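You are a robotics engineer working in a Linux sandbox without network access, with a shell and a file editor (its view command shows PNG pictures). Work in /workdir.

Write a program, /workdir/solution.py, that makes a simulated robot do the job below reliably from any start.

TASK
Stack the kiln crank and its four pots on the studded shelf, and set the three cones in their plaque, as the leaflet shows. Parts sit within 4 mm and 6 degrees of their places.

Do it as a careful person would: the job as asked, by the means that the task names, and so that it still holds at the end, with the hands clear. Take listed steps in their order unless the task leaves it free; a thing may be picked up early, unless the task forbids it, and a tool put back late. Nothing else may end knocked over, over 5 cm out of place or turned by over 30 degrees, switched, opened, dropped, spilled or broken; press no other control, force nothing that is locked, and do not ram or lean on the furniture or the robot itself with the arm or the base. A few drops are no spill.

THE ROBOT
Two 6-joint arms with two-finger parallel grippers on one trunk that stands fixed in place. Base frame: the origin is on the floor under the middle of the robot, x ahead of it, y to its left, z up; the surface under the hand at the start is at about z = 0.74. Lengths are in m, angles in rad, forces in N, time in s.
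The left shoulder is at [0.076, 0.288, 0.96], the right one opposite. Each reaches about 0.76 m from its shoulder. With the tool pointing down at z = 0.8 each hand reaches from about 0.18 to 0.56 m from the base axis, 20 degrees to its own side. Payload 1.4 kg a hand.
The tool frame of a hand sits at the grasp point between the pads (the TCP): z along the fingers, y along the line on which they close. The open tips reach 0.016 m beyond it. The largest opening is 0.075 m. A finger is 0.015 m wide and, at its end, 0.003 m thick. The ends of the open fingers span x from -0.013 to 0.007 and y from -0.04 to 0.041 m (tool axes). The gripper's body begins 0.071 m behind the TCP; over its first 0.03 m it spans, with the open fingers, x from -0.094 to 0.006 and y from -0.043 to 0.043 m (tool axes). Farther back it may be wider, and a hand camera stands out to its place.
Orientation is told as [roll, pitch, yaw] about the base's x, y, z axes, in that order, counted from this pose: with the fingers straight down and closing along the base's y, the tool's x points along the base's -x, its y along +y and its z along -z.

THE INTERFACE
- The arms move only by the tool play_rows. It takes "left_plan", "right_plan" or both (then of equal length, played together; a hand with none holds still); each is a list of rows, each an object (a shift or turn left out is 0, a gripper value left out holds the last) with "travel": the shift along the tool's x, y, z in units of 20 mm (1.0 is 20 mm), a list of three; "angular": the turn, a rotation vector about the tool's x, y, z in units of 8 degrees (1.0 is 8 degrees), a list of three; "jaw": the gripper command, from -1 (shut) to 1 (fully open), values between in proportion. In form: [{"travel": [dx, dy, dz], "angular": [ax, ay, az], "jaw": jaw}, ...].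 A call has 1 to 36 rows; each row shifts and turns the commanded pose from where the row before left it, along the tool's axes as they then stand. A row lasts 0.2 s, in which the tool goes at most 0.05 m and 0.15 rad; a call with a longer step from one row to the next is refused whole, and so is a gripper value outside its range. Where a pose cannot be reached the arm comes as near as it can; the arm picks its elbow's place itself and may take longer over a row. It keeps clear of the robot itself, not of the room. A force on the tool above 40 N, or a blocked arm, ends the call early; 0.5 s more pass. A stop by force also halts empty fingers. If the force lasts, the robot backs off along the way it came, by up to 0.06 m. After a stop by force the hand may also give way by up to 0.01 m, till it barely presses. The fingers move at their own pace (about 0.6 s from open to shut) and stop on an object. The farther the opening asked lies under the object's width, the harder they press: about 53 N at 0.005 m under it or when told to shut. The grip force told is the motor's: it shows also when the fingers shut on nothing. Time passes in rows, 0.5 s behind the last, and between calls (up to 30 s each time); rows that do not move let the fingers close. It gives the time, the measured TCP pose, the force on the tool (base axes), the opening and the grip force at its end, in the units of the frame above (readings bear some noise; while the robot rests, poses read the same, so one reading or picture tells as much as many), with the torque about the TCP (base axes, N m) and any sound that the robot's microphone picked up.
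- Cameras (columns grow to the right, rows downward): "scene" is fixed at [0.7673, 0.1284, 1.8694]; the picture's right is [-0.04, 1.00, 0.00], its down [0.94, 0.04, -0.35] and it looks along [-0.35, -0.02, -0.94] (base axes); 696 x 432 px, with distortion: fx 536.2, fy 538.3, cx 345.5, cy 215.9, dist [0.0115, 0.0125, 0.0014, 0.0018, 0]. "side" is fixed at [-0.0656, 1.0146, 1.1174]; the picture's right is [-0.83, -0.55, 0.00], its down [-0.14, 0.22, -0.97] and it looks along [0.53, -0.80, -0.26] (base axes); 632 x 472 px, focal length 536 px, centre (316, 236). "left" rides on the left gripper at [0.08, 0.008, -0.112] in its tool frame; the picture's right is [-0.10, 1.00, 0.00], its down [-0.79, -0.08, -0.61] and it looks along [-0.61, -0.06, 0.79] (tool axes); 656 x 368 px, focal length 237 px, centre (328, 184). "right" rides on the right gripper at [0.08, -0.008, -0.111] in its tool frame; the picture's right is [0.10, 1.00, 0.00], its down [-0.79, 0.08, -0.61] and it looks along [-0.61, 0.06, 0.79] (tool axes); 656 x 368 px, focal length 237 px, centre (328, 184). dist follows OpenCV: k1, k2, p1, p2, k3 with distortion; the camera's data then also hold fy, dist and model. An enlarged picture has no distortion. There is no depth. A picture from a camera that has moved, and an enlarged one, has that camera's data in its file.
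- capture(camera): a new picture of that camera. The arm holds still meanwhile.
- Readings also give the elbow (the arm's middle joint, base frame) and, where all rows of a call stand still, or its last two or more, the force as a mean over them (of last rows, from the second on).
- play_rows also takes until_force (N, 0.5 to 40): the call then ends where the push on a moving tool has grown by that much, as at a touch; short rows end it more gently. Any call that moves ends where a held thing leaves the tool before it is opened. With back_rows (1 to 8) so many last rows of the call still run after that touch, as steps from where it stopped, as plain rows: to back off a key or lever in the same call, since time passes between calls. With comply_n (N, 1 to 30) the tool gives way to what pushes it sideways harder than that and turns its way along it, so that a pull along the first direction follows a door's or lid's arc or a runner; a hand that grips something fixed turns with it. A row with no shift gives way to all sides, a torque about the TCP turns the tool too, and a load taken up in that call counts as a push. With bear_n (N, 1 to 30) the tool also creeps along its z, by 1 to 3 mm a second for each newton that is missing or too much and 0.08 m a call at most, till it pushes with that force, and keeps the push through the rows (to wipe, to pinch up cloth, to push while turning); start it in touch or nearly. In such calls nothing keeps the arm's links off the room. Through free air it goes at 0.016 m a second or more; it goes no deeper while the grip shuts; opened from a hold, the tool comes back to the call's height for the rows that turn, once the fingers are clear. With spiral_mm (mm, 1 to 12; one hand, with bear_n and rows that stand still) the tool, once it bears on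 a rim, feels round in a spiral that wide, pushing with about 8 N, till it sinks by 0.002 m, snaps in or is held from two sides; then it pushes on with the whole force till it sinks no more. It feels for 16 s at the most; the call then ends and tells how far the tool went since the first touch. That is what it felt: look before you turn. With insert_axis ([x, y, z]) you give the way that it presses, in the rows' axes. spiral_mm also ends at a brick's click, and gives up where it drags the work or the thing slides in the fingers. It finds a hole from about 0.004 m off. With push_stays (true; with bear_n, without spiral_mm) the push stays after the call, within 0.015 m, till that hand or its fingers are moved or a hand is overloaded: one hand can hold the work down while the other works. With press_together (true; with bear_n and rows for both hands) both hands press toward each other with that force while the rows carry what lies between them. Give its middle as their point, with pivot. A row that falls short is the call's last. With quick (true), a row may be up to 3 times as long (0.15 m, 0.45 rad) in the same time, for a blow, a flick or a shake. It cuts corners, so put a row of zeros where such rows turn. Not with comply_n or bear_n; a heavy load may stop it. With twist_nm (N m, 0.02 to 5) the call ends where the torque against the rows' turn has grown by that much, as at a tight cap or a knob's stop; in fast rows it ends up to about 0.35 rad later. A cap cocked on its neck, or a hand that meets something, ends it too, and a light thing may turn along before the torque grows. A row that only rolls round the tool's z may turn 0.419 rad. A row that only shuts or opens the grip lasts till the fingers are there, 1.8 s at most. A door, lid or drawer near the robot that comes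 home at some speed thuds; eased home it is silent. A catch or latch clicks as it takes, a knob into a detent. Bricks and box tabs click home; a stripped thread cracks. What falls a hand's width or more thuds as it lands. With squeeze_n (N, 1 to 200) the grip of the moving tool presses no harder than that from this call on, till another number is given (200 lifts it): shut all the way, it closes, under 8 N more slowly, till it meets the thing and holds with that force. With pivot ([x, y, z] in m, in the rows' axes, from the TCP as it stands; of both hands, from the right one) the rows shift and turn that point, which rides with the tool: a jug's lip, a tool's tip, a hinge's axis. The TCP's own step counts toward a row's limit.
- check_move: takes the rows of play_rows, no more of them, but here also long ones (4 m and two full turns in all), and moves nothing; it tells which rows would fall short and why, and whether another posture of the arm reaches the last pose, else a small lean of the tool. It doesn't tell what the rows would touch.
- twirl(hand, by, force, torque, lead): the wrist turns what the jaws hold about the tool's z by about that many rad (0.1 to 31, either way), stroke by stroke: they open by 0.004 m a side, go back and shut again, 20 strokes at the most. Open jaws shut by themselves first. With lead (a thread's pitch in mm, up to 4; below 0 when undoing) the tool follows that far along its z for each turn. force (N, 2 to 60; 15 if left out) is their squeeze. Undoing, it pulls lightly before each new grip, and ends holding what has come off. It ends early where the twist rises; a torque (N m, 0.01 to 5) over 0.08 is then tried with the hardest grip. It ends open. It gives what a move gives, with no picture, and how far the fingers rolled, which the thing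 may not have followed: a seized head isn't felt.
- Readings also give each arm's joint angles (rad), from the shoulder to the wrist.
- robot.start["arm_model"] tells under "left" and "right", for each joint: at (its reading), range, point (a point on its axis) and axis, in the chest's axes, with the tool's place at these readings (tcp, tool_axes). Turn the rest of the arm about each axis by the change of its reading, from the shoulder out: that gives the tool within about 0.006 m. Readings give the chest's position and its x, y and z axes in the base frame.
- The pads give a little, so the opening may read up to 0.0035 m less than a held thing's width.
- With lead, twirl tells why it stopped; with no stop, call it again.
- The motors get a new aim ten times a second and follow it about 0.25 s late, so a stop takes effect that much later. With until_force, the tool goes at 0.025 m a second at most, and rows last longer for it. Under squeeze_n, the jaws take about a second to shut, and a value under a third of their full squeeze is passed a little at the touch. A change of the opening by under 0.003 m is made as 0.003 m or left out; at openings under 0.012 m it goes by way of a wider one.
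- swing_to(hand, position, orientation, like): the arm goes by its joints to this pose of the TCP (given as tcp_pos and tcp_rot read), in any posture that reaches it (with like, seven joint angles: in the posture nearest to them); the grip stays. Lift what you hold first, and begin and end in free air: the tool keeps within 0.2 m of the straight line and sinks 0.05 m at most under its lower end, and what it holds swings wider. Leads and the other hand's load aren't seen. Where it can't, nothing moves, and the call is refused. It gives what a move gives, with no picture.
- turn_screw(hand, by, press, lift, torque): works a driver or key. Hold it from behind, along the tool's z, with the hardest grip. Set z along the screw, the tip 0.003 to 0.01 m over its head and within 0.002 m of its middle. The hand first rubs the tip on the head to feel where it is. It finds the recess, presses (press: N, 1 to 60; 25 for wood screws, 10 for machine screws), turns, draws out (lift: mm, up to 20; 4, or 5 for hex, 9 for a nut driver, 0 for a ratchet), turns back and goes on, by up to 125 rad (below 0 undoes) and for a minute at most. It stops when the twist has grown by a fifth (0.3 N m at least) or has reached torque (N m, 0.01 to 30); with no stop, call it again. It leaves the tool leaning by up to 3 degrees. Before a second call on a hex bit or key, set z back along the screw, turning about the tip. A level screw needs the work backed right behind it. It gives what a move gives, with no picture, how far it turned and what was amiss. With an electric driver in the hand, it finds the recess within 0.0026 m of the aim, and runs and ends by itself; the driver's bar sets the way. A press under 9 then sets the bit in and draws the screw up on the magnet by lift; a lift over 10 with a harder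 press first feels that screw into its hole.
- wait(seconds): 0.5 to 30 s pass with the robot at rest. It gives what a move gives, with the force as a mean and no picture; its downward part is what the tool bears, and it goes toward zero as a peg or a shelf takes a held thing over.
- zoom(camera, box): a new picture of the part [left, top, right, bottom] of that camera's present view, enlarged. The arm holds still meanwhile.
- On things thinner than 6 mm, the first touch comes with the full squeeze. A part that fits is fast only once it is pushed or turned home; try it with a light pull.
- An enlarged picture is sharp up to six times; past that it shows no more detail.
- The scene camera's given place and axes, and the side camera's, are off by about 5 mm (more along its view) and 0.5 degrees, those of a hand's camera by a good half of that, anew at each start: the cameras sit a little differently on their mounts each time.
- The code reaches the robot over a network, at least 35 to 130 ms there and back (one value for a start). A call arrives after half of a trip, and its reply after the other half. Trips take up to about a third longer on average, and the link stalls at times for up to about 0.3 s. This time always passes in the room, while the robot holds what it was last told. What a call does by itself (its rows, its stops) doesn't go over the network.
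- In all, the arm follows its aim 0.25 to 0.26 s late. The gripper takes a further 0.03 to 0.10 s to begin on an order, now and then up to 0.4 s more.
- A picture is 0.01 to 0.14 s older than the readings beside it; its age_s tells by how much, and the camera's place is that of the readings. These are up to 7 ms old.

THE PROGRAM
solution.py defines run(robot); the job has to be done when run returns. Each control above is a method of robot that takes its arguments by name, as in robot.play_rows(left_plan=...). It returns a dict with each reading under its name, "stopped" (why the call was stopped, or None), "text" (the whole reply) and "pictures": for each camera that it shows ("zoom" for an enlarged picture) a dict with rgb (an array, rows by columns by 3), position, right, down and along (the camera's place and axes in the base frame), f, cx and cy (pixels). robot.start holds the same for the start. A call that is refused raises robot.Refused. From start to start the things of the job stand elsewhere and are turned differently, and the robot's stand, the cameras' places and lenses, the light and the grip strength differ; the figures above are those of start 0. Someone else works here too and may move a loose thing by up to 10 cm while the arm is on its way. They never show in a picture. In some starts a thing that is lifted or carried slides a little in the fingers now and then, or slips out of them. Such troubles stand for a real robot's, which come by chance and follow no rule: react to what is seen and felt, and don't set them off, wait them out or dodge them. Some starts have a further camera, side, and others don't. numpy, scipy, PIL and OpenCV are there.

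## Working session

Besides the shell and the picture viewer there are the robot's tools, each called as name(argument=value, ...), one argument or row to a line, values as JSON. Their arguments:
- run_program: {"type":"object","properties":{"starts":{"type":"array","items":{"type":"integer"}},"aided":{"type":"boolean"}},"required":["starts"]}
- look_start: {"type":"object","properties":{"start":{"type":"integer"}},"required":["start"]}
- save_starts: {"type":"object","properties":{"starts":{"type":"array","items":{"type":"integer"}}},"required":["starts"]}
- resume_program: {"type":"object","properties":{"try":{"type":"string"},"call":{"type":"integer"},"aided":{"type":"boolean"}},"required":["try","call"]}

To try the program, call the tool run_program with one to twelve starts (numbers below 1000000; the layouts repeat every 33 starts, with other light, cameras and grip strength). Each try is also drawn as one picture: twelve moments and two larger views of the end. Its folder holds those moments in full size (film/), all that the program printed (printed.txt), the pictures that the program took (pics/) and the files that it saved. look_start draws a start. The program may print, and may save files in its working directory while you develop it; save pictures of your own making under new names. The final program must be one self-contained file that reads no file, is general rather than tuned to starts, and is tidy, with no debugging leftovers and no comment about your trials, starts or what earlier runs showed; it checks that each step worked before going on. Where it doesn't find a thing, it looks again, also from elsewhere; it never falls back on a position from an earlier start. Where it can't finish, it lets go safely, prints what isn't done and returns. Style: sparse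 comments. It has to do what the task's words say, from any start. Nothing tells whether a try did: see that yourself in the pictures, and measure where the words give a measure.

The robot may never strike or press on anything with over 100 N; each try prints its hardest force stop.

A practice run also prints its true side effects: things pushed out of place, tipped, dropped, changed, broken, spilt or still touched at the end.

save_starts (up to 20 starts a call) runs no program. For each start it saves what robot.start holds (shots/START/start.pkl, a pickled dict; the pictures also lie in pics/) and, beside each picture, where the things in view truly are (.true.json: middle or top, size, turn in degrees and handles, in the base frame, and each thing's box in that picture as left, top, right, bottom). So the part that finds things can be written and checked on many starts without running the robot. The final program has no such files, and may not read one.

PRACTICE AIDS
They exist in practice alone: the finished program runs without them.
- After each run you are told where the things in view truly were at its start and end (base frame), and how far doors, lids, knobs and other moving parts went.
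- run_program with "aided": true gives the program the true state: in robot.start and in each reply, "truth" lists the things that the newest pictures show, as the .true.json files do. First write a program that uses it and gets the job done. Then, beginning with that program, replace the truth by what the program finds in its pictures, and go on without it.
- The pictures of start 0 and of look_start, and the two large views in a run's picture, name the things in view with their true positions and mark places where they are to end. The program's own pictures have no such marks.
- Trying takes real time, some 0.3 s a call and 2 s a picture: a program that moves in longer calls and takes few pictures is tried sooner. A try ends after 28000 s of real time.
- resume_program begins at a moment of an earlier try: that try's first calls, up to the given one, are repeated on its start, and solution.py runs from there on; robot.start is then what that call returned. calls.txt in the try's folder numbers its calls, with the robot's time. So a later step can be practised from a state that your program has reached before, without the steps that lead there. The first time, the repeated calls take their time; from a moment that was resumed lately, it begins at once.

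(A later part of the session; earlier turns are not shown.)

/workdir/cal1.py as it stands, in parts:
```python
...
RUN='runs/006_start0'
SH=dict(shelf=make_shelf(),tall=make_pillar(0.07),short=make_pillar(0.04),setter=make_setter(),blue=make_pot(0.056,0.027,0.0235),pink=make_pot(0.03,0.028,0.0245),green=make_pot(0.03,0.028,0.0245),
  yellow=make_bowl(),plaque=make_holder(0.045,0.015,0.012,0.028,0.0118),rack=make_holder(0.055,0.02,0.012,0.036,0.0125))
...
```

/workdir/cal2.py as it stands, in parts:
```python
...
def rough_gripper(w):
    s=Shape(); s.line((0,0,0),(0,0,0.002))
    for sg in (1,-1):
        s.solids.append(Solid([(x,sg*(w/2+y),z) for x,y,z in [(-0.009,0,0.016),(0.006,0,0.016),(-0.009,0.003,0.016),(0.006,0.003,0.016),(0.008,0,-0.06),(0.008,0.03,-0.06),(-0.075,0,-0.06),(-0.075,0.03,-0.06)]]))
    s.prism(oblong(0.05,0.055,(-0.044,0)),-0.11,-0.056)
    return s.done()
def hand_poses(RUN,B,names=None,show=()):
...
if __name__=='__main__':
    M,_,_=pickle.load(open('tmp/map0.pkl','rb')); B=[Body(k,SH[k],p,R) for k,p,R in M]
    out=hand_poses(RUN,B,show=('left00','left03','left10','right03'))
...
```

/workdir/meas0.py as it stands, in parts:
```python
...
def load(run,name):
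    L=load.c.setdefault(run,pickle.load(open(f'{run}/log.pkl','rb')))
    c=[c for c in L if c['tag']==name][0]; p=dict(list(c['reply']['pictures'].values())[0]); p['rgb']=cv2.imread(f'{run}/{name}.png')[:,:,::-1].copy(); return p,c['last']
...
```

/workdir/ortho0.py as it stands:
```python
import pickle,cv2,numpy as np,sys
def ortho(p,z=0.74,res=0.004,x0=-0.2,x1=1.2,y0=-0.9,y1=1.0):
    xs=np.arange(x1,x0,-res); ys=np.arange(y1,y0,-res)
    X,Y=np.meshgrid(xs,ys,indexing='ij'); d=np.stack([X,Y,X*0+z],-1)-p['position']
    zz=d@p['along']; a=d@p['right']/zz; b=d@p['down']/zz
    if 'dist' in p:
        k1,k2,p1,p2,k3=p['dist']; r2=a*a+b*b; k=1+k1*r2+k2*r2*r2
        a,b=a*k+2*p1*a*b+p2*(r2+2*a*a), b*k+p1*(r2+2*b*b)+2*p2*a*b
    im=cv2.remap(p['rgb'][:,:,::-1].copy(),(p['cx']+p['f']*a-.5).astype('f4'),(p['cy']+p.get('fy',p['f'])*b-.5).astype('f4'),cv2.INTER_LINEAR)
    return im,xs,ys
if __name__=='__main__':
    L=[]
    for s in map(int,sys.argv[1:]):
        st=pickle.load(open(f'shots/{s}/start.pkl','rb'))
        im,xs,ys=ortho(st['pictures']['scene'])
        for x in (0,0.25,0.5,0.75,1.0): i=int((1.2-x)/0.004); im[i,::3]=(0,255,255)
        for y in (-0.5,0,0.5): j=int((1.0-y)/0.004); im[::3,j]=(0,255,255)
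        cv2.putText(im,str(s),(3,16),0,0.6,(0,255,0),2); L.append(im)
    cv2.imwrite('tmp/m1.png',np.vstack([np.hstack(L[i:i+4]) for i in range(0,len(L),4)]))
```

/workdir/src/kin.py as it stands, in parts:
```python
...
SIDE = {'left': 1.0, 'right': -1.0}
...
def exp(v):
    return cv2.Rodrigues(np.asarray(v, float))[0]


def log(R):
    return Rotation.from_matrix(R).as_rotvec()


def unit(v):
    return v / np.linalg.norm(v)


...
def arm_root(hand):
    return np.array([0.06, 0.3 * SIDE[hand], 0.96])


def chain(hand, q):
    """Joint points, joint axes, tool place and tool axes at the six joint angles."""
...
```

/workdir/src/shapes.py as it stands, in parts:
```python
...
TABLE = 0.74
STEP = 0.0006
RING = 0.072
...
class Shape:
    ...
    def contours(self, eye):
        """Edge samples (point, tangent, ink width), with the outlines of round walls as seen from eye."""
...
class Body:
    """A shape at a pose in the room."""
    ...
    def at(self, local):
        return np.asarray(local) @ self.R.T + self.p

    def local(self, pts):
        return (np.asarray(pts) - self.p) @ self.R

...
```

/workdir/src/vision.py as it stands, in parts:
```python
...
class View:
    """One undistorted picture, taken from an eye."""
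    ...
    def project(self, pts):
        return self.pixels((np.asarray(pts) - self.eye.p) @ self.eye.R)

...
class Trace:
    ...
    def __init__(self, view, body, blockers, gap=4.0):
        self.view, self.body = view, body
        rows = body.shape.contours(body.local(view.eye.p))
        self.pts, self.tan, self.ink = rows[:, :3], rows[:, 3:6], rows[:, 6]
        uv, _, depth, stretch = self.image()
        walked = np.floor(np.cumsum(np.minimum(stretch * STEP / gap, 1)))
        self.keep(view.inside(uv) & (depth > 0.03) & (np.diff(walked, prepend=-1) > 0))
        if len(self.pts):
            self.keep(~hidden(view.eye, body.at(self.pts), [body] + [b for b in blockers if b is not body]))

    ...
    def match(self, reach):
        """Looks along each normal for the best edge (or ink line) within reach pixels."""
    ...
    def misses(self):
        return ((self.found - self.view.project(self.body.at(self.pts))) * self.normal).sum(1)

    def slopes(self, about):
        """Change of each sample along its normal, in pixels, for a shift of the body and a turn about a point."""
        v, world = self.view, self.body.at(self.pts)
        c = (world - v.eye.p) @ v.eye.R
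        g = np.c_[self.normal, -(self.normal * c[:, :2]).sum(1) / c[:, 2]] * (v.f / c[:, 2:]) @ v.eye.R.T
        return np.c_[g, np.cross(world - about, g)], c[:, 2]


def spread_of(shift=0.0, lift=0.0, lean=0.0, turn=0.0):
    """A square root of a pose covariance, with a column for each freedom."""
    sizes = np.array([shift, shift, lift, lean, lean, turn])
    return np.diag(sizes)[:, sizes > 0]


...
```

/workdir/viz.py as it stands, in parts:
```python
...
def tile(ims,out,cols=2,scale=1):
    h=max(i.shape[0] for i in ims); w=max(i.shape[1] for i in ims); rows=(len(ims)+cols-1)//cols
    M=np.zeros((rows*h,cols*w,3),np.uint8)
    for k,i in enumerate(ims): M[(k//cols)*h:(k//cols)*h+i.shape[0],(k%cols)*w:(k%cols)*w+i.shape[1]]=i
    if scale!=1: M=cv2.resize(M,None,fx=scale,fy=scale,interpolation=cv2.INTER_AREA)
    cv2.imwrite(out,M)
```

```bash
cd /workdir; cat > cal3.py <<'E'
from devlib import *
import sys
from scipy.optimize import least_squares
def grav(h,q):
    pts,ax,p,R=chain(h,q)
    masses=[(1.4,(pts[1]+pts[2])/2,2),(1.0,(pts[2]+pts[3])/2,3),(0.45,pts[3],4),(0.4,pts[4]+0.02*R[:,2],5),(0.7,p+R@[-0.044,0,-0.09],6)]
    return np.array([sum(m*np.cross(c-pts[j],[0,0,-9.81])@ax[j] for m,c,n in masses if j<n) for j in range(6)])
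def prep(fn,h):
    O=pickle.load(open(fn,'rb')); O=[o for o in O if o['h']==h and o['sup'][0]>0.6 and o['q'] is not None]
    prev=None
    for o in O:
        o['g']=grav(h,o['q']); o['dir']=np.zeros(6) if prev is None else np.clip((o['q']-prev)/0.004,-1,1); prev=o['q']
    return O
BL=dict(off=(6,0.03),mp=(3,0.003),mr=(3,0.005),sag=(6,0.005),lash=(6,0.005),gsign=(6,0.005),scale=(6,0.01),bp=(3,0.003),br=(2,0.005),s1=(6,0.01),c1=(6,0.01),ln=(3,0.002))
def model(h,o,P):
    g=lambda k:P.get(k,np.zeros(BL[k][0]))
    q=o['q']+g('off')+g('sag')*o['g']+g('lash')*o['dir']+g('gsign')*np.tanh(o['g']/0.05)+g('scale')*o['q']+g('s1')*np.sin(2*o['q'])+g('c1')*np.cos(2*o['q'])
    pts,ax,p,R=chain(h,q)
    p=p+g('ln')[0]*unit(pts[2]-pts[1])+g('ln')[1]*unit(pts[3]-pts[2])+g('ln')[2]*unit(pts[4]-pts[3])
    cp=o['R'].T@(o['e0'][0]-o['p']); cR=o['R'].T@o['e0'][1]
    ep=p+R@(cp+g('mp')); eR=R@exp(g('mr'))@cR
    Rb=exp(np.r_[g('br'),0]); ep=arm_root(h)+Rb@(ep-arm_root(h))+g('bp'); eR=Rb@eR
    return ep,eR
def fitm(h,O,keys,verbose=True):
    def un(x):
        P={};i=0
        for k in keys: n,s=BL[k]; P[k]=x[i:i+n]*s; i+=n
        return P
    def raw(x):
        P=un(x); E=[]
        for o in O:
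            ep,eR=model(h,o,P); E.append(np.r_[o['e'][0]-ep,log(o['e'][1]@eR.T)])
        return np.array(E)
    W=[np.linalg.cholesky(np.linalg.inv(o['C']+np.diag([0.0004]*3+[0.001]*3)**2)).T for o in O]
    f=lambda x:np.r_[np.concatenate([w@e for w,e in zip(W,raw(x))]),x]
    s=least_squares(f,np.zeros(sum(BL[k][0] for k in keys)),loss='soft_l1',f_scale=2,diff_step=None,x_scale=1,max_nfev=8)
    E=raw(s.x); P=un(s.x)
    print(h,keys,'cost %.0f'%s.cost,'rms',(E[:,:3].std(0)*1000).round(2),np.degrees(E[:,3:].std(0)).round(2))
    if verbose: print('    ',{k:(v*1000).round(1).tolist() for k,v in P.items()})
    return E,P
if __name__=='__main__':
    for h in SIDE:
        O=prep(sys.argv[1],h); b=['off','mp','mr']
        for ex in ([],['sag'],['lash'],['sag','lash'],['sag','lash','gsign'],['sag','lash','scale'],['sag','lash','bp','br','ln'],['sag','lash','scale','s1','c1']):
            fitm(h,O,b+ex,len(ex) in(2,3))
E
time python3 cal3.py tmp/poses0.pkl
```

```text
left ['off', 'mp', 'mr'] cost 659 rms [1.99 1.2  2.25] [0.34 0.43 0.21]
left ['off', 'mp', 'mr', 'sag'] cost 608 rms [1.76 1.02 2.  ] [0.31 0.34 0.18]
left ['off', 'mp', 'mr', 'lash'] cost 535 rms [1.87 1.04 2.17] [0.33 0.42 0.15]
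left ['off', 'mp', 'mr', 'sag', 'lash'] cost 480 rms [1.71 0.88 1.95] [0.31 0.33 0.15]
     {'off': [-7.0, -9.2, 13.9, -9.4, 20.3, -21.7], 'mp': [-2.5, 1.9, 3.2], 'mr': [-6.3, -4.0, 0.2], 'sag': [0.0, 0.9, -2.2, 12.7, 8.4, -0.0], 'lash': [-2.7, -1.4, -0.5, -0.5, -0.9, -1.4]}
left ['off', 'mp', 'mr', 'sag', 'lash', 'gsign'] cost 477 rms [1.72 0.87 1.94] [0.31 0.33 0.15]
     {'off': [-6.9, -8.9, 11.4, -10.9, 20.2, -21.7], 'mp': [-2.6, 1.8, 3.0], 'mr': [-6.4, -3.6, 0.3], 'sag': [0.0, 0.8, -1.6, 10.8, 9.6, 0.0], 'lash': [-2.7, -1.3, -0.4, -0.4, -0.9, -1.4], 'gsign': [0.0, -0.2, 0.3, 1.6, -0.3, 0.0]}
left ['off', 'mp', 'mr', 'sag', 'lash', 'scale'] cost 473 rms [1.68 0.89 1.99] [0.32 0.35 0.16]
     {'off': [-7.3, -4.7, 4.5, -5.8, 20.4, -21.8], 'mp': [-2.7, 1.8, 2.3], 'mr': [-6.2, -2.6, -0.1], 'sag': [0.0, 0.2, 1.1, 3.9, 0.5, 0.0], 'lash': [-2.2, -1.3, -0.5, -0.5, -0.5, -0.7], 'scale': [-2.2, 1.5, -3.0, -5.3, -3.2, -2.6]}
left ['off', 'mp', 'mr', 'sag', 'lash', 'bp', 'br', 'ln'] cost 362 rms [1.63 0.91 2.08] [0.26 0.37 0.14]
left ['off', 'mp', 'mr', 'sag', 'lash', 'scale', 's1', 'c1'] cost 434 rms [1.59 0.93 1.89] [0.3  0.34 0.13]
right ['off', 'mp', 'mr'] cost 284 rms [3.21 3.03 2.28] [0.34 0.38 0.18]
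right ['off', 'mp', 'mr', 'sag'] cost 285 rms [3.21 3.03 2.24] [0.35 0.37 0.18]
right ['off', 'mp', 'mr', 'lash'] cost 258 rms [3.2  3.04 2.31] [0.35 0.4  0.17]
right ['off', 'mp', 'mr', 'sag', 'lash'] cost 260 rms [3.22 3.04 2.3 ] [0.35 0.39 0.17]
     {'off': [-14.3, 5.1, 0.6, 21.7, -17.2, -48.4], 'mp': [0.1, -1.0, -1.8], 'mr': [-3.2, -0.6, 1.7], 'sag': [-0.0, 0.3, 0.8, 1.4, 0.4, -0.0], 'lash': [-2.4, -0.6, 0.3, 0.5, -1.5, -0.6]}
right ['off', 'mp', 'mr', 'sag', 'lash', 'gsign'] cost 258 rms [3.23 3.04 2.31] [0.35 0.39 0.17]
     {'off': [-14.3, 5.0, 0.7, 21.2, -17.3, -48.4], 'mp': [0.1, -1.0, -1.7], 'mr': [-3.2, -0.3, 1.7], 'sag': [0.0, 0.3, 0.7, 1.3, 0.5, -0.0], 'lash': [-2.4, -0.6, 0.3, 0.5, -1.6, -0.6], 'gsign': [0.0, 0.1, 0.0, 0.6, -0.8, 0.0]}
right ['off', 'mp', 'mr', 'sag', 'lash', 'scale'] cost 233 rms [3.31 2.83 2.27] [0.35 0.38 0.19]
     {'off': [-8.2, 4.1, 2.3, 23.3, -16.8, -48.1], 'mp': [0.2, -0.8, -1.5], 'mr': [-3.0, -0.5, 1.6], 'sag': [-0.0, 0.3, 0.5, 1.1, 0.4, -0.0], 'lash': [-1.9, -0.5, 0.2, 0.3, -0.8, -0.2], 'scale': [-6.8, 0.8, 0.5, -1.6, -2.1, -1.5]}
right ['off', 'mp', 'mr', 'sag', 'lash', 'bp', 'br', 'ln'] cost 217 rms [3.22 2.77 2.25] [0.34 0.39 0.17]
right ['off', 'mp', 'mr', 'sag', 'lash', 'scale', 's1', 'c1'] cost 208 rms [3.28 2.58 2.37] [0.31 0.37 0.22]
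real	0m39.178s
user	0m42.354s
sys	0m0.104s
```

```bash
cd /workdir; cat > furn.py <<'E'
from ortho0 import *
from devlib import *
import json
def corner(p):
    im,xs,ys=ortho(p,res=0.002,x0=0.05,x1=0.8,y0=-0.65,y1=0.9)
    f=cv2.GaussianBlur(im.astype('f4'),(0,0),0.7)+8; b=np.log(f[...,0]/f[...,2]); ref=np.percentile(b[(xs>0.4)&(xs<0.7)][:,(ys>-0.25)&(ys<0.55)],70)
    m=(b>ref-0.3)&(np.log(f[...,1]/f[...,2])>0.15)
    rows=m[:,(ys>-0.28)&(ys<0.55)].mean(1); x0=xs[np.where(rows>0.12)[0].max()]
    cols=m[(xs>x0)&(xs<x0+0.4)].mean(0); y0=ys[np.where(cols>0.15)[0].max()]; y1=ys[np.where(cols>0.15)[0].min()]
    return x0,y0,y1
def proj(p,X):
    d=np.atleast_2d(X)-p['position']; zz=d@p['along']; a=d@p['right']/zz; b=d@p['down']/zz
    if 'dist' in p:
        k1,k2,p1,p2,k3=p['dist']; r2=a*a+b*b; k=1+k1*r2+k2*r2*r2
        a,b=a*k+2*p1*a*b+p2*(r2+2*a*a), b*k+p1*(r2+2*b*b)+2*p2*a*b
    return np.c_[p['cx']+p['f']*a,p['cy']+p.get('fy',p['f'])*b]
if __name__=='__main__':
    C={}
    for s in range(33):
        st=pickle.load(open(f'shots/{s}/start.pkl','rb')); c=corner(st['pictures']['scene']); C[s]=c
        sh=json.load(open(f'shots/{s}/pics/000_scene.true.json'))['things'][0]['centre']
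        print(s,np.round(c,3),'w %.3f'%(c[2]-c[1]),'shelf rel',np.round([sh[0]-c[0],sh[1]-c[1]],3),'R',np.round(st['right_tcp_pos'],2),end='\n' if s%2 else ' | ')
    pickle.dump(C,open('tmp/corners.pkl','wb'))
    from viz import tile
    ims=[]
    for s in (4,7,8,9):
        im=cv2.resize(cv2.imread(f'shots/{s}/pics/000_scene.png'),None,fx=1.4,fy=1.4,interpolation=cv2.INTER_CUBIC); ims.append(im)
    tile(ims,'tmp/m1.png')
E
python3 furn.py
```

```text
0 [ 0.288 -0.362  0.818] w 1.180 shelf rel [0.249 0.5  ] R [ 0.35 -0.17  0.96] | 1 [ 0.052 -0.448  0.636] w 1.084 shelf rel [0.435 0.537] R [ 0.28 -0.18  1.02]
2 [ 0.332 -0.488  0.68 ] w 1.168 shelf rel [0.251 0.539] R [ 0.32 -0.23  0.96] | 3 [ 0.052 -0.452  0.64 ] w 1.092 shelf rel [0.468 0.561] R [ 0.33 -0.21  0.96]
4 [ 0.266 -0.336  0.828] w 1.164 shelf rel [0.259 0.536] R [ 0.32 -0.08  0.96] | 5 [ 0.196 -0.332  0.864] w 1.196 shelf rel [0.236 0.539] R [ 0.36 -0.17  0.96]
6 [ 0.334 -0.442  0.742] w 1.184 shelf rel [0.244 0.532] R [ 0.29 -0.17  1.02] | 7 [ 0.168 -0.44   0.738] w 1.178 shelf rel [0.272 0.556] R [ 0.33 -0.22  0.98]
8 [ 0.226 -0.406  0.76 ] w 1.166 shelf rel [0.249 0.556] R [ 0.34 -0.19  0.96] | 9 [ 0.322 -0.276  0.9  ] w 1.176 shelf rel [0.239 0.533] R [ 0.32 -0.09  0.96]
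10 [ 0.102 -0.44   0.642] w 1.082 shelf rel [0.44  0.544] R [ 0.33 -0.22  0.96] | 11 [ 0.052 -0.406  0.72 ] w 1.126 shelf rel [0.495 0.609] R [ 0.32 -0.1   0.96]
12 [ 0.278 -0.38   0.794] w 1.174 shelf rel [0.231 0.527] R [ 0.35 -0.18  0.96] | 13 [ 0.052 -0.554  0.562] w 1.116 shelf rel [0.57  0.591] R [ 0.36 -0.25  0.96]
14 [ 0.28  -0.33   0.832] w 1.162 shelf rel [0.247 0.536] R [ 0.3  -0.15  1.02] | 15 [ 0.284 -0.412  0.744] w 1.156 shelf rel [0.242 0.523] R [ 0.32 -0.22  0.96]
16 [ 0.052 -0.502  0.69 ] w 1.192 shelf rel [0.487 0.661] R [ 0.35 -0.18  0.96] | 17 [ 0.13  -0.514  0.576] w 1.090 shelf rel [0.345 0.564] R [ 0.35 -0.26  0.96]
18 [ 0.322 -0.64   0.9  ] w 1.540 shelf rel [0.271 0.897] R [ 0.28 -0.44  1.  ] | 19 [ 0.052 -0.52   0.658] w 1.178 shelf rel [0.531 0.671] R [ 0.33 -0.22  0.96]
20 [ 0.226 -0.328  0.828] w 1.156 shelf rel [0.258 0.499] R [ 0.31 -0.12  0.96] | 21 [ 0.052 -0.648  0.688] w 1.336 shelf rel [0.525 0.79 ] R [ 0.35 -0.18  0.96]
22 [ 0.176 -0.422  0.762] w 1.184 shelf rel [0.267 0.51 ] R [ 0.3  -0.15  1.  ] | 23 [ 0.278 -0.39   0.78 ] w 1.170 shelf rel [0.25  0.554] R [ 0.31 -0.13  0.96]
24 [ 0.058 -0.386  0.692] w 1.078 shelf rel [0.402 0.521] R [ 0.3  -0.14  0.99] | Traceback (most recent call last):
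  File "/workdir/furn.py", line 20, in <module>
    st=pickle.load(open(f'shots/{s}/start.pkl','rb')); c=corner(st['pictures']['scene']); C[s]=c
                                                         ~~~~~~^^^^^^^^^^^^^^^^^^^^^^^^^
  File "/workdir/furn.py", line 8, in corner
    rows=m[:,(ys>-0.28)&(ys<0.55)].mean(1); x0=xs[np.where(rows>0.12)[0].max()]
                                                  ~~~~~~~~~~~~~~~~~~~~~~~~~~^^
    return umr_maximum(a, axis, None, out, keepdims, initial, where)
ValueError: zero-size array to reduction operation maximum which has no identity
```

View /workdir/tmp/m1.png

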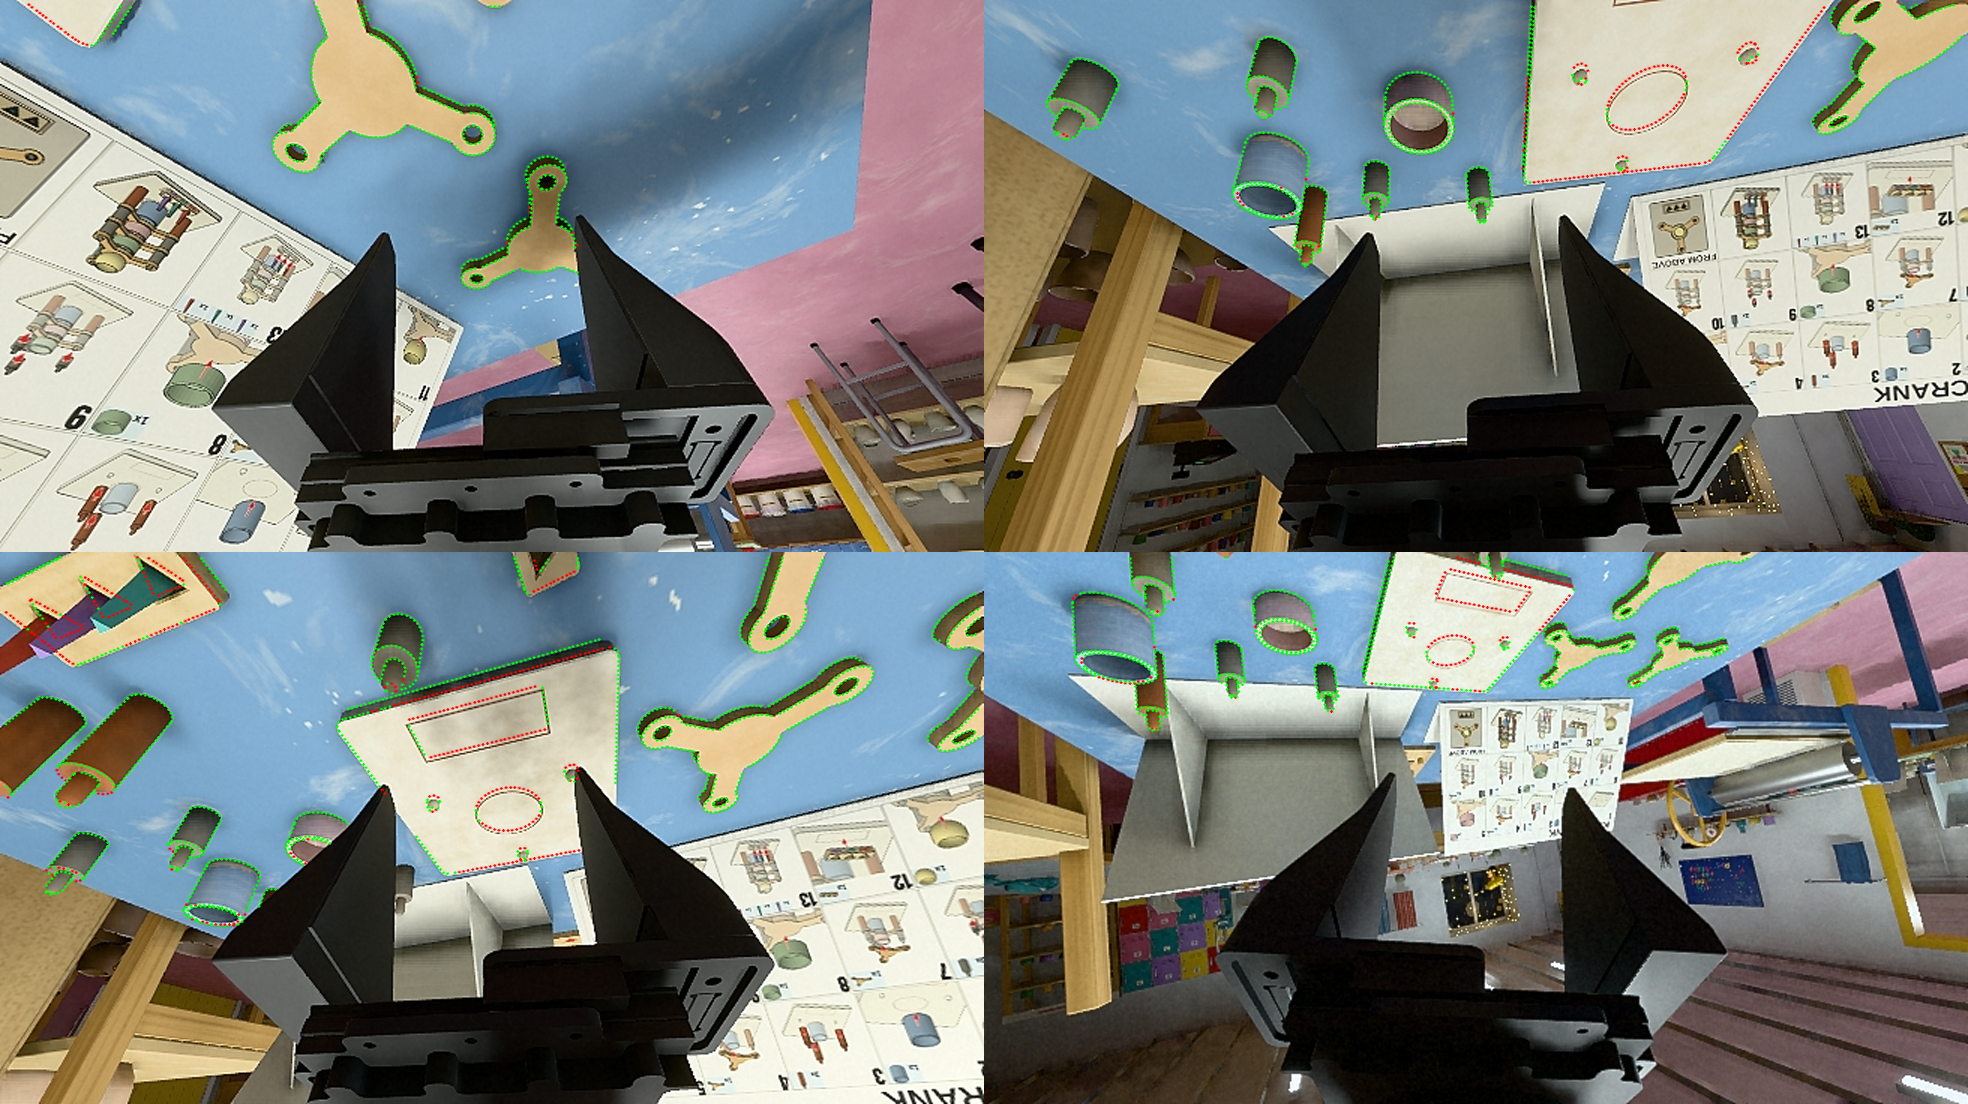

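```bash
cd /workdir; cat > ba.py <<'E'
from cal2 import *
from scipy.spatial import cKDTree
import functools
MK=dict(shelf=make_shelf,tall=make_pillar,short=make_pillar,setter=make_setter,blue=make_pot,pink=make_pot,green=make_pot,yellow=make_bowl,plaque=make_holder,rack=make_holder,cone=make_cone)
DIM=dict(shelf=dict(hx=0.1,hy=0.113,shift=-0.021,top=0.015,circle=0.0315,ring=0.072,place=-0.102,px=0.0495,py=0.0185,r=0.0055,tip=0.0028,z1=0.005,z2=0.009),
 tall=dict(body=0.07,r=0.0125,peg=0.0055,tip=0.0028,z1=0.015,z2=0.02),short=dict(body=0.04,r=0.0125,peg=0.0055,tip=0.0028,z1=0.015,z2=0.02),
 setter=dict(top=0.012,hub=0.031,half=0.011,eye=0.015,hole=0.0066,ring=0.072),blue=dict(height=0.056,r=0.027,inner=0.023),pink=dict(height=0.03,r=0.028,inner=0.024),green=dict(height=0.03,r=0.028,inner=0.024),
 yellow=dict(height=0.037,r=0.027,middle=0.019,squash=1.0,rim=0.021,inner=0.019),plaque=dict(hx=0.045,hy=0.015,top=0.014,pitch=0.028,socket=0.0112,shift=0.0015),rack=dict(hx=0.055,hy=0.02,top=0.012,pitch=0.036,socket=0.0125,shift=0.0),cone=dict(height=0.055,foot=0.009,tip=0.0035))
def run_ba(groups,B,DIM,free,iters=(5,4,3,2.5,2),fixed=('hx','hy'),gap=4,bodyspread=None):
    # groups: list of (views, blockers)
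    names=[(k,d) for k in free for d in DIM[k] if not (k=='shelf' and d in fixed)]
    for reach in iters:
        for k in DIM: SH[k]=MK[k](**DIM[k])
        for b in B: b.shape=SH[b.kind]
        pert={(k,d):MK[k](**{**DIM[k],d:DIM[k][d]+(0.0001 if d!='squash' else 0.004)}) for k,d in names}
        nb=6*len(B); N=len(names)+nb+6*len(groups)+1
        H=np.zeros((N,N)); g=np.zeros(N)
        for gi,(views,G) in enumerate(groups):
            F=Fit(views,B,{},spread_of(),G,gap=gap)
            for t in F.traces:
                t.match(reach); r=t.misses(); sl,depth=t.slopes(F.eye.p); v=t.view
                w=t.weight/(1+(r/(0.4*reach))**2)**2/(1+(0.0002*v.f/depth)**2)
                idx=[];cols=[]
                o=len(names)+nb+6*gi; idx+=list(range(o,o+6)); cols.append(-sl)
                o=len(names)+6*B.index(t.body); idx+=list(range(o,o+6)); cols.append(t.slopes(t.body.p)[0])
                if 'scene' not in v.name: idx.append(N-1); cols.append((((v.project(t.body.at(t.pts))-v.centre)*t.normal).sum(1))[:,None])
                e=t.body.local(F.eye.p)
                for j,(k,d) in enumerate(names):
                    if k!=t.body.kind: continue
                    rows=pert[k,d].contours(e); near=rows[cKDTree(rows[:,:3]).query(t.pts)[1]]
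                    dp=near[:,:3]-t.pts; dp-=near[:,3:6]*((dp*near[:,3:6]).sum(1)/(near[:,3:6]**2).sum(1))[:,None]
                    dp[np.linalg.norm(dp,axis=1)>0.0004]=0
                    idx.append(j); cols.append(((dp@t.body.R.T)*sl[:,:3]).sum(1)[:,None]/0.0001)
                J=np.hstack(cols); H[np.ix_(idx,idx)]+=J.T@(w[:,None]*J); g[idx]+=J.T@(w*r)
        pr=np.r_[np.full(len(names),0.002),np.concatenate([[1e-7,1e-7,1e-7,1e-7,1e-7,1e-7] if b.kind=='shelf' else [0.002,0.002,1e-7,1e-7,1e-7,0.02 if b.kind in('setter','plaque','rack','cone') else 1e-7] for b in B]),np.tile([0.01]*3+[0.02]*3,len(groups)),1e-9 if not run_ba.focal else 0.01]
        H+=np.diag(1/pr**2); x=np.linalg.solve(H,g); sd=np.sqrt(np.diag(np.linalg.inv(H)))
        for j,(k,d) in enumerate(names): DIM[k][d]+=x[j]*(40 if d=='squash' else 1)
        for i,b in enumerate(B): d=x[len(names)+6*i:][:6]; b.p=b.p+d[:3]; b.R=exp(d[3:])@b.R
        for gi,(views,G) in enumerate(groups):
            d=x[len(names)+nb+6*gi:][:6]; e=views[0].eye; e.p=e.p+d[:3]; e.R=exp(d[3:])@e.R
            for v in views:
                if 'scene' not in v.name: v.f*=1+x[-1]
    for k in DIM: SH[k]=MK[k](**DIM[k])
    for b in B: b.shape=SH[b.kind]
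    for k in free: print(k,{d:round(float(v)*1000,2) for d,v in DIM[k].items()})
    print('f',groups[-1][0][0].f)
run_ba.focal=False
def group(RUN,o):
    pic,last=load(RUN,o['tag']); v=View(pic,Eye(*o['e'])); v.name=o['tag']
    T=o['e'][1]@o['e0'][1].T
    return [v],[Body('gripper',rough_gripper(last[o['h']+'_width']),o['e'][0]+T@(o['p']-o['e0'][0]),T@o['R'])]
if __name__=='__main__':
    M,ep,eR=pickle.load(open('tmp/map0.pkl','rb')); B=[Body(k,SH[k],p,R) for k,p,R in M]
    eye=Eye(ep,eR); V=[View(load(RUN,'tile%d'%i)[0],eye) for i in range(8)]
    for v in V: v.name='scene'
    O=[o for o in pickle.load(open('tmp/poses0.pkl','rb')) if '_' not in o['tag'] and o['sup'][1]>480]
    groups=[(V,[])]+[group(RUN,o) for o in O]
    free=[k for k in DIM if k!='cone']
    run_ba(groups,B,DIM,free,iters=(5,4,3,2.5))
    run_ba.focal=True
    run_ba(groups,B,DIM,free,iters=(2.5,2,2))
    pickle.dump(([(b.kind,b.p,b.R) for b in B],eye.p,eye.R),open('tmp/map0.pkl','wb')); pickle.dump(DIM,open('tmp/dim.pkl','wb'))
E
time python3 ba.py
```

```text
shelf {'hx': 100.0, 'hy': 113.0, 'shift': -22.18, 'top': 14.59, 'circle': 31.37, 'ring': 72.09, 'place': -102.41, 'px': 49.43, 'py': 18.31, 'r': 5.32, 'tip': 3.12, 'z1': 3.59, 'z2': 8.19}
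tall {'body': 68.53, 'r': 12.25, 'peg': 5.37, 'tip': 2.94, 'z1': 15.35, 'z2': 20.63}
short {'body': 38.66, 'r': 12.35, 'peg': 5.41, 'tip': 2.93, 'z1': 15.66, 'z2': 20.4}
setter {'top': 10.41, 'hub': 30.9, 'half': 11.03, 'eye': 15.34, 'hole': 6.57, 'ring': 72.01}
blue {'height': 55.1, 'r': 26.9, 'inner': 22.62}
pink {'height': 28.9, 'r': 27.9, 'inner': 23.63}
green {'height': 28.56, 'r': 27.89, 'inner': 23.71}
yellow {'height': 39.17, 'r': 27.56, 'middle': 19.69, 'squash': 841.1, 'rim': 18.96, 'inner': 19.25}
plaque {'hx': 44.99, 'hy': 15.01, 'top': 13.99, 'pitch': 27.96, 'socket': 10.47, 'shift': 2.02}
rack {'hx': 55.04, 'hy': 20.01, 'top': 14.3, 'pitch': 36.1, 'socket': 11.98, 'shift': 2.09}
f 237.29999999999814
shelf {'hx': 100.0, 'hy': 113.0, 'shift': -22.18, 'top': 14.59, 'circle': 31.39, 'ring': 72.09, 'place': -102.45, 'px': 49.43, 'py': 18.31, 'r': 5.28, 'tip': 3.15, 'z1': 3.49, 'z2': 8.21}
tall {'body': 68.5, 'r': 12.25, 'peg': 5.35, 'tip': 2.94, 'z1': 15.48, 'z2': 20.54}
short {'body': 38.64, 'r': 12.35, 'peg': 5.41, 'tip': 2.94, 'z1': 15.73, 'z2': 20.37}
setter {'top': 10.41, 'hub': 30.9, 'half': 11.04, 'eye': 15.34, 'hole': 6.57, 'ring': 72.0}
blue {'height': 55.0, 'r': 26.91, 'inner': 22.6}
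pink {'height': 28.84, 'r': 27.9, 'inner': 23.62}
green {'height': 28.5, 'r': 27.89, 'inner': 23.7}
yellow {'height': 39.38, 'r': 27.56, 'middle': 19.9, 'squash': 843.98, 'rim': 19.16, 'inner': 19.22}
plaque {'hx': 44.98, 'hy': 15.01, 'top': 14.0, 'pitch': 27.95, 'socket': 10.45, 'shift': 2.02}
rack {'hx': 55.05, 'hy': 20.02, 'top': 14.29, 'pitch': 36.1, 'socket': 11.9, 'shift': 2.11}
f 237.1822630142372
real	0m40.589s
user	0m39.442s
sys	0m2.162s
```

```bash
cd /workdir; python3 - <<'E'
import re
s=open('src/vision.py').read()
s=s.replace("""        self.pts, self.tan, self.ink = rows[:, :3], rows[:, 3:6], rows[:, 6]
""","""        self.pts, self.tan, self.ink = rows[:, :3], rows[:, 3:6], rows[:, 6]
        self.pts += np.clip(TABLE + PAINT - body.at(self.pts)[:, 2:], 0, PAINT) * body.R[2]
""")
open('src/vision.py','w').write(s)
s=open('src/shapes.py').read()
s=s.replace("STEP = 0.0006","PAINT = 0.0013  # the table's coat hides this much of what stands on it\nSTEP = 0.0006")
open('src/shapes.py','w').write(s)
s=open('ba.py').read()
s=s.replace("rows=pert[k,d].contours(e);","rows=pert[k,d].contours(e); rows[:,2]+=np.clip(TABLE+PAINT-t.body.at(rows[:,:3])[:,2],0,PAINT);")
s=s.replace("""    free=[k for k in DIM if k!='cone']""","""    free=[k for k in DIM if k!='cone']
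    DIM.update(pickle.load(open('tmp/dim.pkl','rb')))
    for k,d in (('shelf','top'),('tall','body'),('short','body'),('setter','top'),('blue','height'),('pink','height'),('green','height'),('yellow','height'),('yellow','middle'),('plaque','top'),('rack','top')): DIM[k][d]+=0.0013
    for v,_ in groups: v[0].eye.p[2]+=0.0013""").replace("    run_ba.focal=True\n","")
open('ba.py','w').write(s)
E
python3 ba.py | tail -11
cat > cal4.py <<'E'
from ba import *
DIM.update(pickle.load(open('tmp/dim.pkl','rb')))
for k in DIM: SH[k]=MK[k](**DIM[k])
M,_,_=pickle.load(open('tmp/map0.pkl','rb')); B=[Body(k,SH[k],p,R) for k,p,R in M]
out=hand_poses(RUN,B,show=('left00','left03','left10','right03'))
pickle.dump(out,open('tmp/poses0.pkl','wb')); print(np.round([o['sup'][0] for o in out],2))
E
python3 cal4.py; python3 cal3.py tmp/poses0.pkl
```

```text
shelf {'hx': 100.0, 'hy': 113.0, 'shift': -22.18, 'top': 15.89, 'circle': 31.39, 'ring': 72.09, 'place': -102.46, 'px': 49.43, 'py': 18.31, 'r': 5.29, 'tip': 3.11, 'z1': 3.68, 'z2': 8.17}
tall {'body': 69.79, 'r': 12.25, 'peg': 5.35, 'tip': 2.96, 'z1': 15.33, 'z2': 20.57}
short {'body': 39.92, 'r': 12.35, 'peg': 5.41, 'tip': 2.94, 'z1': 15.89, 'z2': 20.37}
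setter {'top': 11.71, 'hub': 30.9, 'half': 11.04, 'eye': 15.34, 'hole': 6.57, 'ring': 72.0}
blue {'height': 56.2, 'r': 26.9, 'inner': 22.61}
pink {'height': 30.13, 'r': 27.89, 'inner': 23.63}
green {'height': 29.75, 'r': 27.89, 'inner': 23.71}
yellow {'height': 40.54, 'r': 27.6, 'middle': 21.28, 'squash': 863.27, 'rim': 19.23, 'inner': 19.1}
plaque {'hx': 44.99, 'hy': 15.02, 'top': 15.29, 'pitch': 27.95, 'socket': 10.45, 'shift': 2.02}
rack {'hx': 55.05, 'hy': 20.02, 'top': 15.59, 'pitch': 36.1, 'socket': 11.89, 'shift': 2.12}
f 237.29999999999714
[0.97 0.93 0.94 0.94 0.94 0.92 0.94 0.91 0.91 0.9  0.94 0.93 0.97 0.96 0.95 0.91 0.92 0.97 0.97 0.97 0.91 0.91 0.93 0.93 0.93 0.91 0.96 0.96 0.97 0.96 0.88 0.99 0.92 0.92 0.92 0.86 0.93 0.92 0.91
 0.92 0.95 0.9  0.92 0.93 0.93 0.94 0.91 0.98 0.97 0.98 0.96 0.96 0.92 0.92 0.93 0.9  0.9  0.96 0.94 0.93 0.93 0.97 0.95 0.94 0.95 0.95 0.93 0.9  0.89 0.9  0.94 0.92 0.88 0.93 0.93 0.92]
left ['off', 'mp', 'mr'] cost 643 rms [0.97 1.51 0.87] [0.42 0.17 0.17]
left ['off', 'mp', 'mr', 'sag'] cost 558 rms [0.79 1.25 0.67] [0.37 0.15 0.16]
left ['off', 'mp', 'mr', 'lash'] cost 560 rms [0.82 1.49 0.9 ] [0.42 0.16 0.09]
left ['off', 'mp', 'mr', 'sag', 'lash'] cost 456 rms [0.73 1.24 0.64] [0.37 0.14 0.08]
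     {'off': [-7.5, -25.2, 4.4, -15.1, 19.5, -20.1], 'mp': [-3.3, 2.6, 1.9], 'mr': [-4.8, 0.7, -0.4], 'sag': [0.0, 1.3, 2.4, 5.6, 3.9, -0.0], 'lash': [-2.2, -0.8, -0.5, -0.7, -0.1, -1.2]}
left ['off', 'mp', 'mr', 'sag', 'lash', 'gsign'] cost 451 rms [0.72 1.23 0.6 ] [0.37 0.15 0.08]
     {'off': [-7.4, -25.0, 5.2, -16.1, 19.6, -20.1], 'mp': [-3.5, 2.6, 1.9], 'mr': [-4.8, 0.6, -0.3], 'sag': [0.0, 1.4, 2.3, 4.7, 4.3, 0.0], 'lash': [-2.2, -0.7, -0.3, -0.4, 0.1, -1.1], 'gsign': [-0.0, -0.7, 0.1, 1.7, 0.5, 0.0]}
left ['off', 'mp', 'mr', 'sag', 'lash', 'scale'] cost 445 rms [0.77 1.11 0.64] [0.37 0.14 0.07]
     {'off': [-6.9, -27.4, 0.1, -12.4, 19.4, -20.1], 'mp': [-3.2, 2.5, 2.4], 'mr': [-4.9, 0.6, -0.3], 'sag': [0.0, 1.5, 2.5, 5.6, 0.9, -0.0], 'lash': [-2.2, -0.9, -0.6, -0.6, 0.1, -0.9], 'scale': [1.5, 1.4, 1.6, -0.3, -4.2, -0.8]}
left ['off', 'mp', 'mr', 'sag', 'lash', 'bp', 'br', 'ln'] cost 204 rms [0.55 0.75 0.49] [0.21 0.11 0.07]
left ['off', 'mp', 'mr', 'sag', 'lash', 'scale', 's1', 'c1'] cost 435 rms [0.79 1.13 0.65] [0.37 0.14 0.07]
right ['off', 'mp', 'mr'] cost 197 rms [1.84 1.61 1.22] [0.21 0.21 0.12]
right ['off', 'mp', 'mr', 'sag'] cost 190 rms [1.65 1.46 1.35] [0.2  0.17 0.12]
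right ['off', 'mp', 'mr', 'lash'] cost 163 rms [2.02 1.44 1.36] [0.2  0.25 0.1 ]
right ['off', 'mp', 'mr', 'sag', 'lash'] cost 168 rms [1.53 1.71 1.07] [0.23 0.21 0.1 ]
     {'off': [-7.9, 7.6, -7.5, 26.4, -21.1, -51.6], 'mp': [-0.2, -2.2, -2.6], 'mr': [-3.4, -0.3, 2.2], 'sag': [0.0, 0.3, 1.2, 2.2, 0.5, 0.0], 'lash': [-2.4, -0.6, 0.4, 0.6, -1.3, -0.3]}
right ['off', 'mp', 'mr', 'sag', 'lash', 'gsign'] cost 167 rms [1.55 1.71 1.09] [0.23 0.21 0.1 ]
     {'off': [-7.9, 7.6, -7.0, 25.7, -21.2, -51.6], 'mp': [-0.1, -2.2, -2.6], 'mr': [-3.5, 0.0, 2.2], 'sag': [-0.0, 0.3, 1.1, 2.1, 0.6, 0.0], 'lash': [-2.4, -0.7, 0.4, 0.6, -1.4, -0.3], 'gsign': [-0.0, 0.2, -0.2, 0.7, -0.7, 0.0]}
right ['off', 'mp', 'mr', 'sag', 'lash', 'scale'] cost 212 rms [1.8  1.93 1.32] [0.26 0.24 0.12]
     {'off': [-6.3, 3.6, -2.6, 27.9, -18.7, -50.0], 'mp': [-0.1, -1.0, -1.6], 'mr': [-1.3, 0.4, 1.7], 'sag': [-0.0, 0.7, 0.3, 1.2, 0.2, -0.0], 'lash': [-1.8, -0.6, 0.1, 0.5, -0.6, 0.2], 'scale': [-3.7, 0.2, 1.1, -0.9, -1.3, -1.0]}
right ['off', 'mp', 'mr', 'sag', 'lash', 'bp', 'br', 'ln'] cost 114 rms [1.59 1.33 0.83] [0.19 0.22 0.09]
right ['off', 'mp', 'mr', 'sag', 'lash', 'scale', 's1', 'c1'] cost 118 rms [1.67 1.39 1.13] [0.19 0.2  0.12]
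```

```bash
cd /workdir; cat > cal5.py <<'E'
from cal3 import *
def frames(h,q):
    A=rz(q[0]); B=A@ry(q[1]+q[2]+q[3]-np.pi); C=B@rx(q[4])
    return [np.eye(3),A,A@ry(q[1]),A@ry(q[1]+q[2]),B,C,C@rz(q[5])]
def cols(h,o,P):
    ep,eR=model(h,o,P); q=o['q']+P['off']; pts,ax,p,R=chain(h,q); Fr=frames(h,q); D={}
    tw=lambda a,pt:np.r_[np.cross(a,ep-pt),a]
    D['off']=([tw(ax[j],pts[j]) for j in range(6)],0.02)
    D['mp']=([np.r_[a,0,0,0] for a in R.T],0.003); D['mr']=([np.r_[0,0,0,a] for a in R.T],0.006)
    D['sag']=([tw(ax[j],pts[j])*o['g'][j] for j in range(1,5)],0.004)
    D['lash']=([tw(ax[j],pts[j])*o['dir'][j] for j in range(6)],0.003)
    D['bp']=([np.r_[a,0,0,0] for a in np.eye(3)],0.003); D['br']=([tw(a,pts[0]) for a in np.eye(3)[:2]],0.01)
    D['ln']=([np.r_[unit(pts[j+1]-pts[j]),0,0,0] for j in (1,2,3)],0.002)
    D['lat']=([np.r_[ax[1],0,0,0],np.r_[Fr[1][:,0],0,0,0]],0.002)
    for j in range(1,6):
        D['tw%d'%j]=([tw(Fr[j][:,k],pts[j]) for k in range(3) if abs(Fr[j][:,k]@ax[j])<0.5],0.01)
    D['scale']=([tw(ax[j],pts[j])*o['q'][j] for j in range(6)],0.005)
    D['sin']=([tw(ax[j],pts[j])*f(o['q'][j]) for j in range(6) for f in(np.sin,np.cos)],0.005)
    return np.r_[o['e'][0]-ep,log(o['e'][1]@eR.T)],D
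def lin(h,O,P,keys,show=False):
    Y=[];X=[];Ws=[]
    for o in O:
        y,D=o['c']; X.append(np.array([np.array(c)*D[k][1] for k in keys for c in D[k][0]]).T); Y.append(y)
        Ws.append(np.linalg.cholesky(np.linalg.inv(o['C']+np.diag([0.0003]*3+[0.0008]*3)**2)).T)
    rw=np.ones(len(O))
    for it in range(4):
        A=np.vstack([k*w@x for k,w,x in zip(rw,Ws,X)]); b=np.concatenate([k*w@y for k,w,y in zip(rw,Ws,Y)])
        x=np.linalg.solve(A.T@A+np.eye(A.shape[1]),A.T@b); E=np.array([y-xx@x for y,xx in zip(Y,X)])
        chi=np.array([((w@e)**2).sum() for w,e in zip(Ws,E)]); rw=1/np.sqrt(1+chi/30)
    print(h,keys[3:],'chi %.0f'%(np.sum(30*np.log(1+chi/30))+x@x),'mad',(1.48*np.median(np.abs(E[:,:3]),0)*1000).round(2),np.degrees(1.48*np.median(np.abs(E[:,3:]),0)).round(2))
    if show:
        i=0;s=''
        for k in keys:
            n=len(D[k][0]); s+=f' {k}:{((x[i:i+n]*D[k][1]+(P[k] if k=="off" else 0))*1000).round(1).tolist()}'; i+=n
        print('    ',s)
    return E
if __name__=='__main__':
  for h in SIDE:
    O=prep(sys.argv[1],h); E,P=fitm(h,O,['off'],False)
    for o in O: o['c']=cols(h,o,P)
    b=['off','mp','mr','sag','lash']
    lin(h,O,P,b)
    for k in ('bp','br','ln','lat','tw1','tw2','tw4','tw5','sin'): lin(h,O,P,b+[k])
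    lin(h,O,P,b+['bp','br'],True)
    lin(h,O,P,b+['bp','br','ln','lat','tw1','tw2','tw3','tw4','tw5'],True)
E
python3 cal5.py tmp/poses0.pkl
```

```text
left ['off'] cost 873 rms [1.61 2.69 1.16] [0.4  0.16 0.16]
left ['sag', 'lash'] chi 1104 mad [1.06 0.98 0.69] [0.32 0.27 0.09]
left ['sag', 'lash', 'bp'] chi 1021 mad [0.94 0.9  0.63] [0.32 0.26 0.09]
left ['sag', 'lash', 'br'] chi 460 mad [0.9  0.85 0.43] [0.08 0.11 0.07]
left ['sag', 'lash', 'ln'] chi 1085 mad [1.13 0.9  0.74] [0.31 0.33 0.1 ]
left ['sag', 'lash', 'lat'] chi 1054 mad [0.57 1.02 0.64] [0.33 0.27 0.08]
left ['sag', 'lash', 'tw1'] chi 1069 mad [1.01 1.11 0.72] [0.32 0.27 0.06]
left ['sag', 'lash', 'tw2'] chi 1069 mad [0.99 0.99 0.68] [0.34 0.25 0.1 ]
left ['sag', 'lash', 'tw4'] chi 1103 mad [1.08 0.98 0.71] [0.32 0.28 0.09]
left ['sag', 'lash', 'tw5'] chi 1094 mad [1.   1.06 0.7 ] [0.33 0.26 0.07]
left ['sag', 'lash', 'sin'] chi 1081 mad [0.96 0.92 0.74] [0.31 0.28 0.06]
left ['sag', 'lash', 'bp', 'br'] chi 201 mad [0.47 0.35 0.4 ] [0.05 0.08 0.05]
      off:[-4.0, 9.6, 2.1, -10.7, 19.0, -23.9] mp:[-4.4, 3.0, 1.5] mr:[-2.2, -1.0, -2.0] sag:[0.6, 0.8, 5.9, 15.2] lash:[-2.3, -0.7, -0.5, -0.5, -0.6, -0.8] bp:[-2.9, -1.7, -1.5] br:[-0.6, -21.7]
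left ['sag', 'lash', 'bp', 'br', 'ln', 'lat', 'tw1', 'tw2', 'tw3', 'tw4', 'tw5'] chi 174 mad [0.39 0.28 0.35] [0.05 0.07 0.06]
      off:[-1.9, 5.0, 5.0, -3.0, 19.0, -23.3] mp:[-4.8, 3.1, -0.1] mr:[-2.4, 0.4, -1.9] sag:[0.8, 0.7, 7.1, 10.4] lash:[-2.1, -0.6, -0.4, -0.4, -0.4, -0.6] bp:[-3.0, -1.4, -1.2] br:[-1.2, -21.8] ln:[0.1, 0.6, 2.2] lat:[-0.1, 0.1] tw1:[2.4, -0.2] tw2:[-0.0, -1.7] tw3:[1.4, -0.1] tw4:[-6.1, 0.7] tw5:[-0.6, -3.0]
right ['off'] cost 271 rms [1.82 2.92 1.22] [0.33 0.26 0.13]
right ['sag', 'lash'] chi 395 mad [1.79 1.19 1.25] [0.23 0.15 0.1 ]
right ['sag', 'lash', 'bp'] chi 160 mad [1.01 0.65 0.92] [0.2  0.17 0.07]
right ['sag', 'lash', 'br'] chi 339 mad [2.09 1.73 1.4 ] [0.25 0.3  0.1 ]
right ['sag', 'lash', 'ln'] chi 378 mad [1.58 1.15 1.22] [0.14 0.17 0.1 ]
right ['sag', 'lash', 'lat'] chi 359 mad [1.49 1.35 0.62] [0.11 0.07 0.09]
right ['sag', 'lash', 'tw1'] chi 393 mad [1.81 1.23 1.25] [0.21 0.15 0.1 ]
right ['sag', 'lash', 'tw2'] chi 371 mad [1.34 1.16 1.31] [0.18 0.12 0.12]
right ['sag', 'lash', 'tw4'] chi 373 mad [1.58 1.34 1.12] [0.2  0.12 0.09]
right ['sag', 'lash', 'tw5'] chi 393 mad [1.69 1.29 1.32] [0.23 0.15 0.11]
right ['sag', 'lash', 'sin'] chi 293 mad [2.04 1.12 1.37] [0.21 0.16 0.14]
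right ['sag', 'lash', 'bp', 'br'] chi 105 mad [0.56 0.52 0.72] [0.08 0.06 0.07]
      off:[7.1, -0.1, 4.3, 31.1, -22.5, -66.2] mp:[-0.1, -2.6, -4.3] mr:[-1.2, -0.9, 2.6] sag:[0.7, 0.4, 3.8, 7.0] lash:[-1.7, -0.6, -0.4, -0.3, -0.2, -0.1] bp:[8.5, -0.9, -2.7] br:[2.7, -9.0]
right ['sag', 'lash', 'bp', 'br', 'ln', 'lat', 'tw1', 'tw2', 'tw3', 'tw4', 'tw5'] chi 84 mad [0.72 0.54 0.77] [0.09 0.08 0.05]
      off:[5.1, 2.8, 0.6, 35.7, -19.8, -65.8] mp:[0.0, -2.5, -4.2] mr:[-1.5, -0.5, 2.6] sag:[0.7, 0.6, 3.0, 8.2] lash:[-1.6, -0.5, -0.4, -0.4, 0.0, -0.1] bp:[8.5, -1.2, -2.3] br:[2.4, -9.0] ln:[0.3, -0.3, 0.2] lat:[-0.8, -0.3] tw1:[-2.7, 4.5] tw2:[-2.0, -2.5] tw3:[0.3, 2.8] tw4:[-3.7, -1.7] tw5:[-0.7, -0.6]
```

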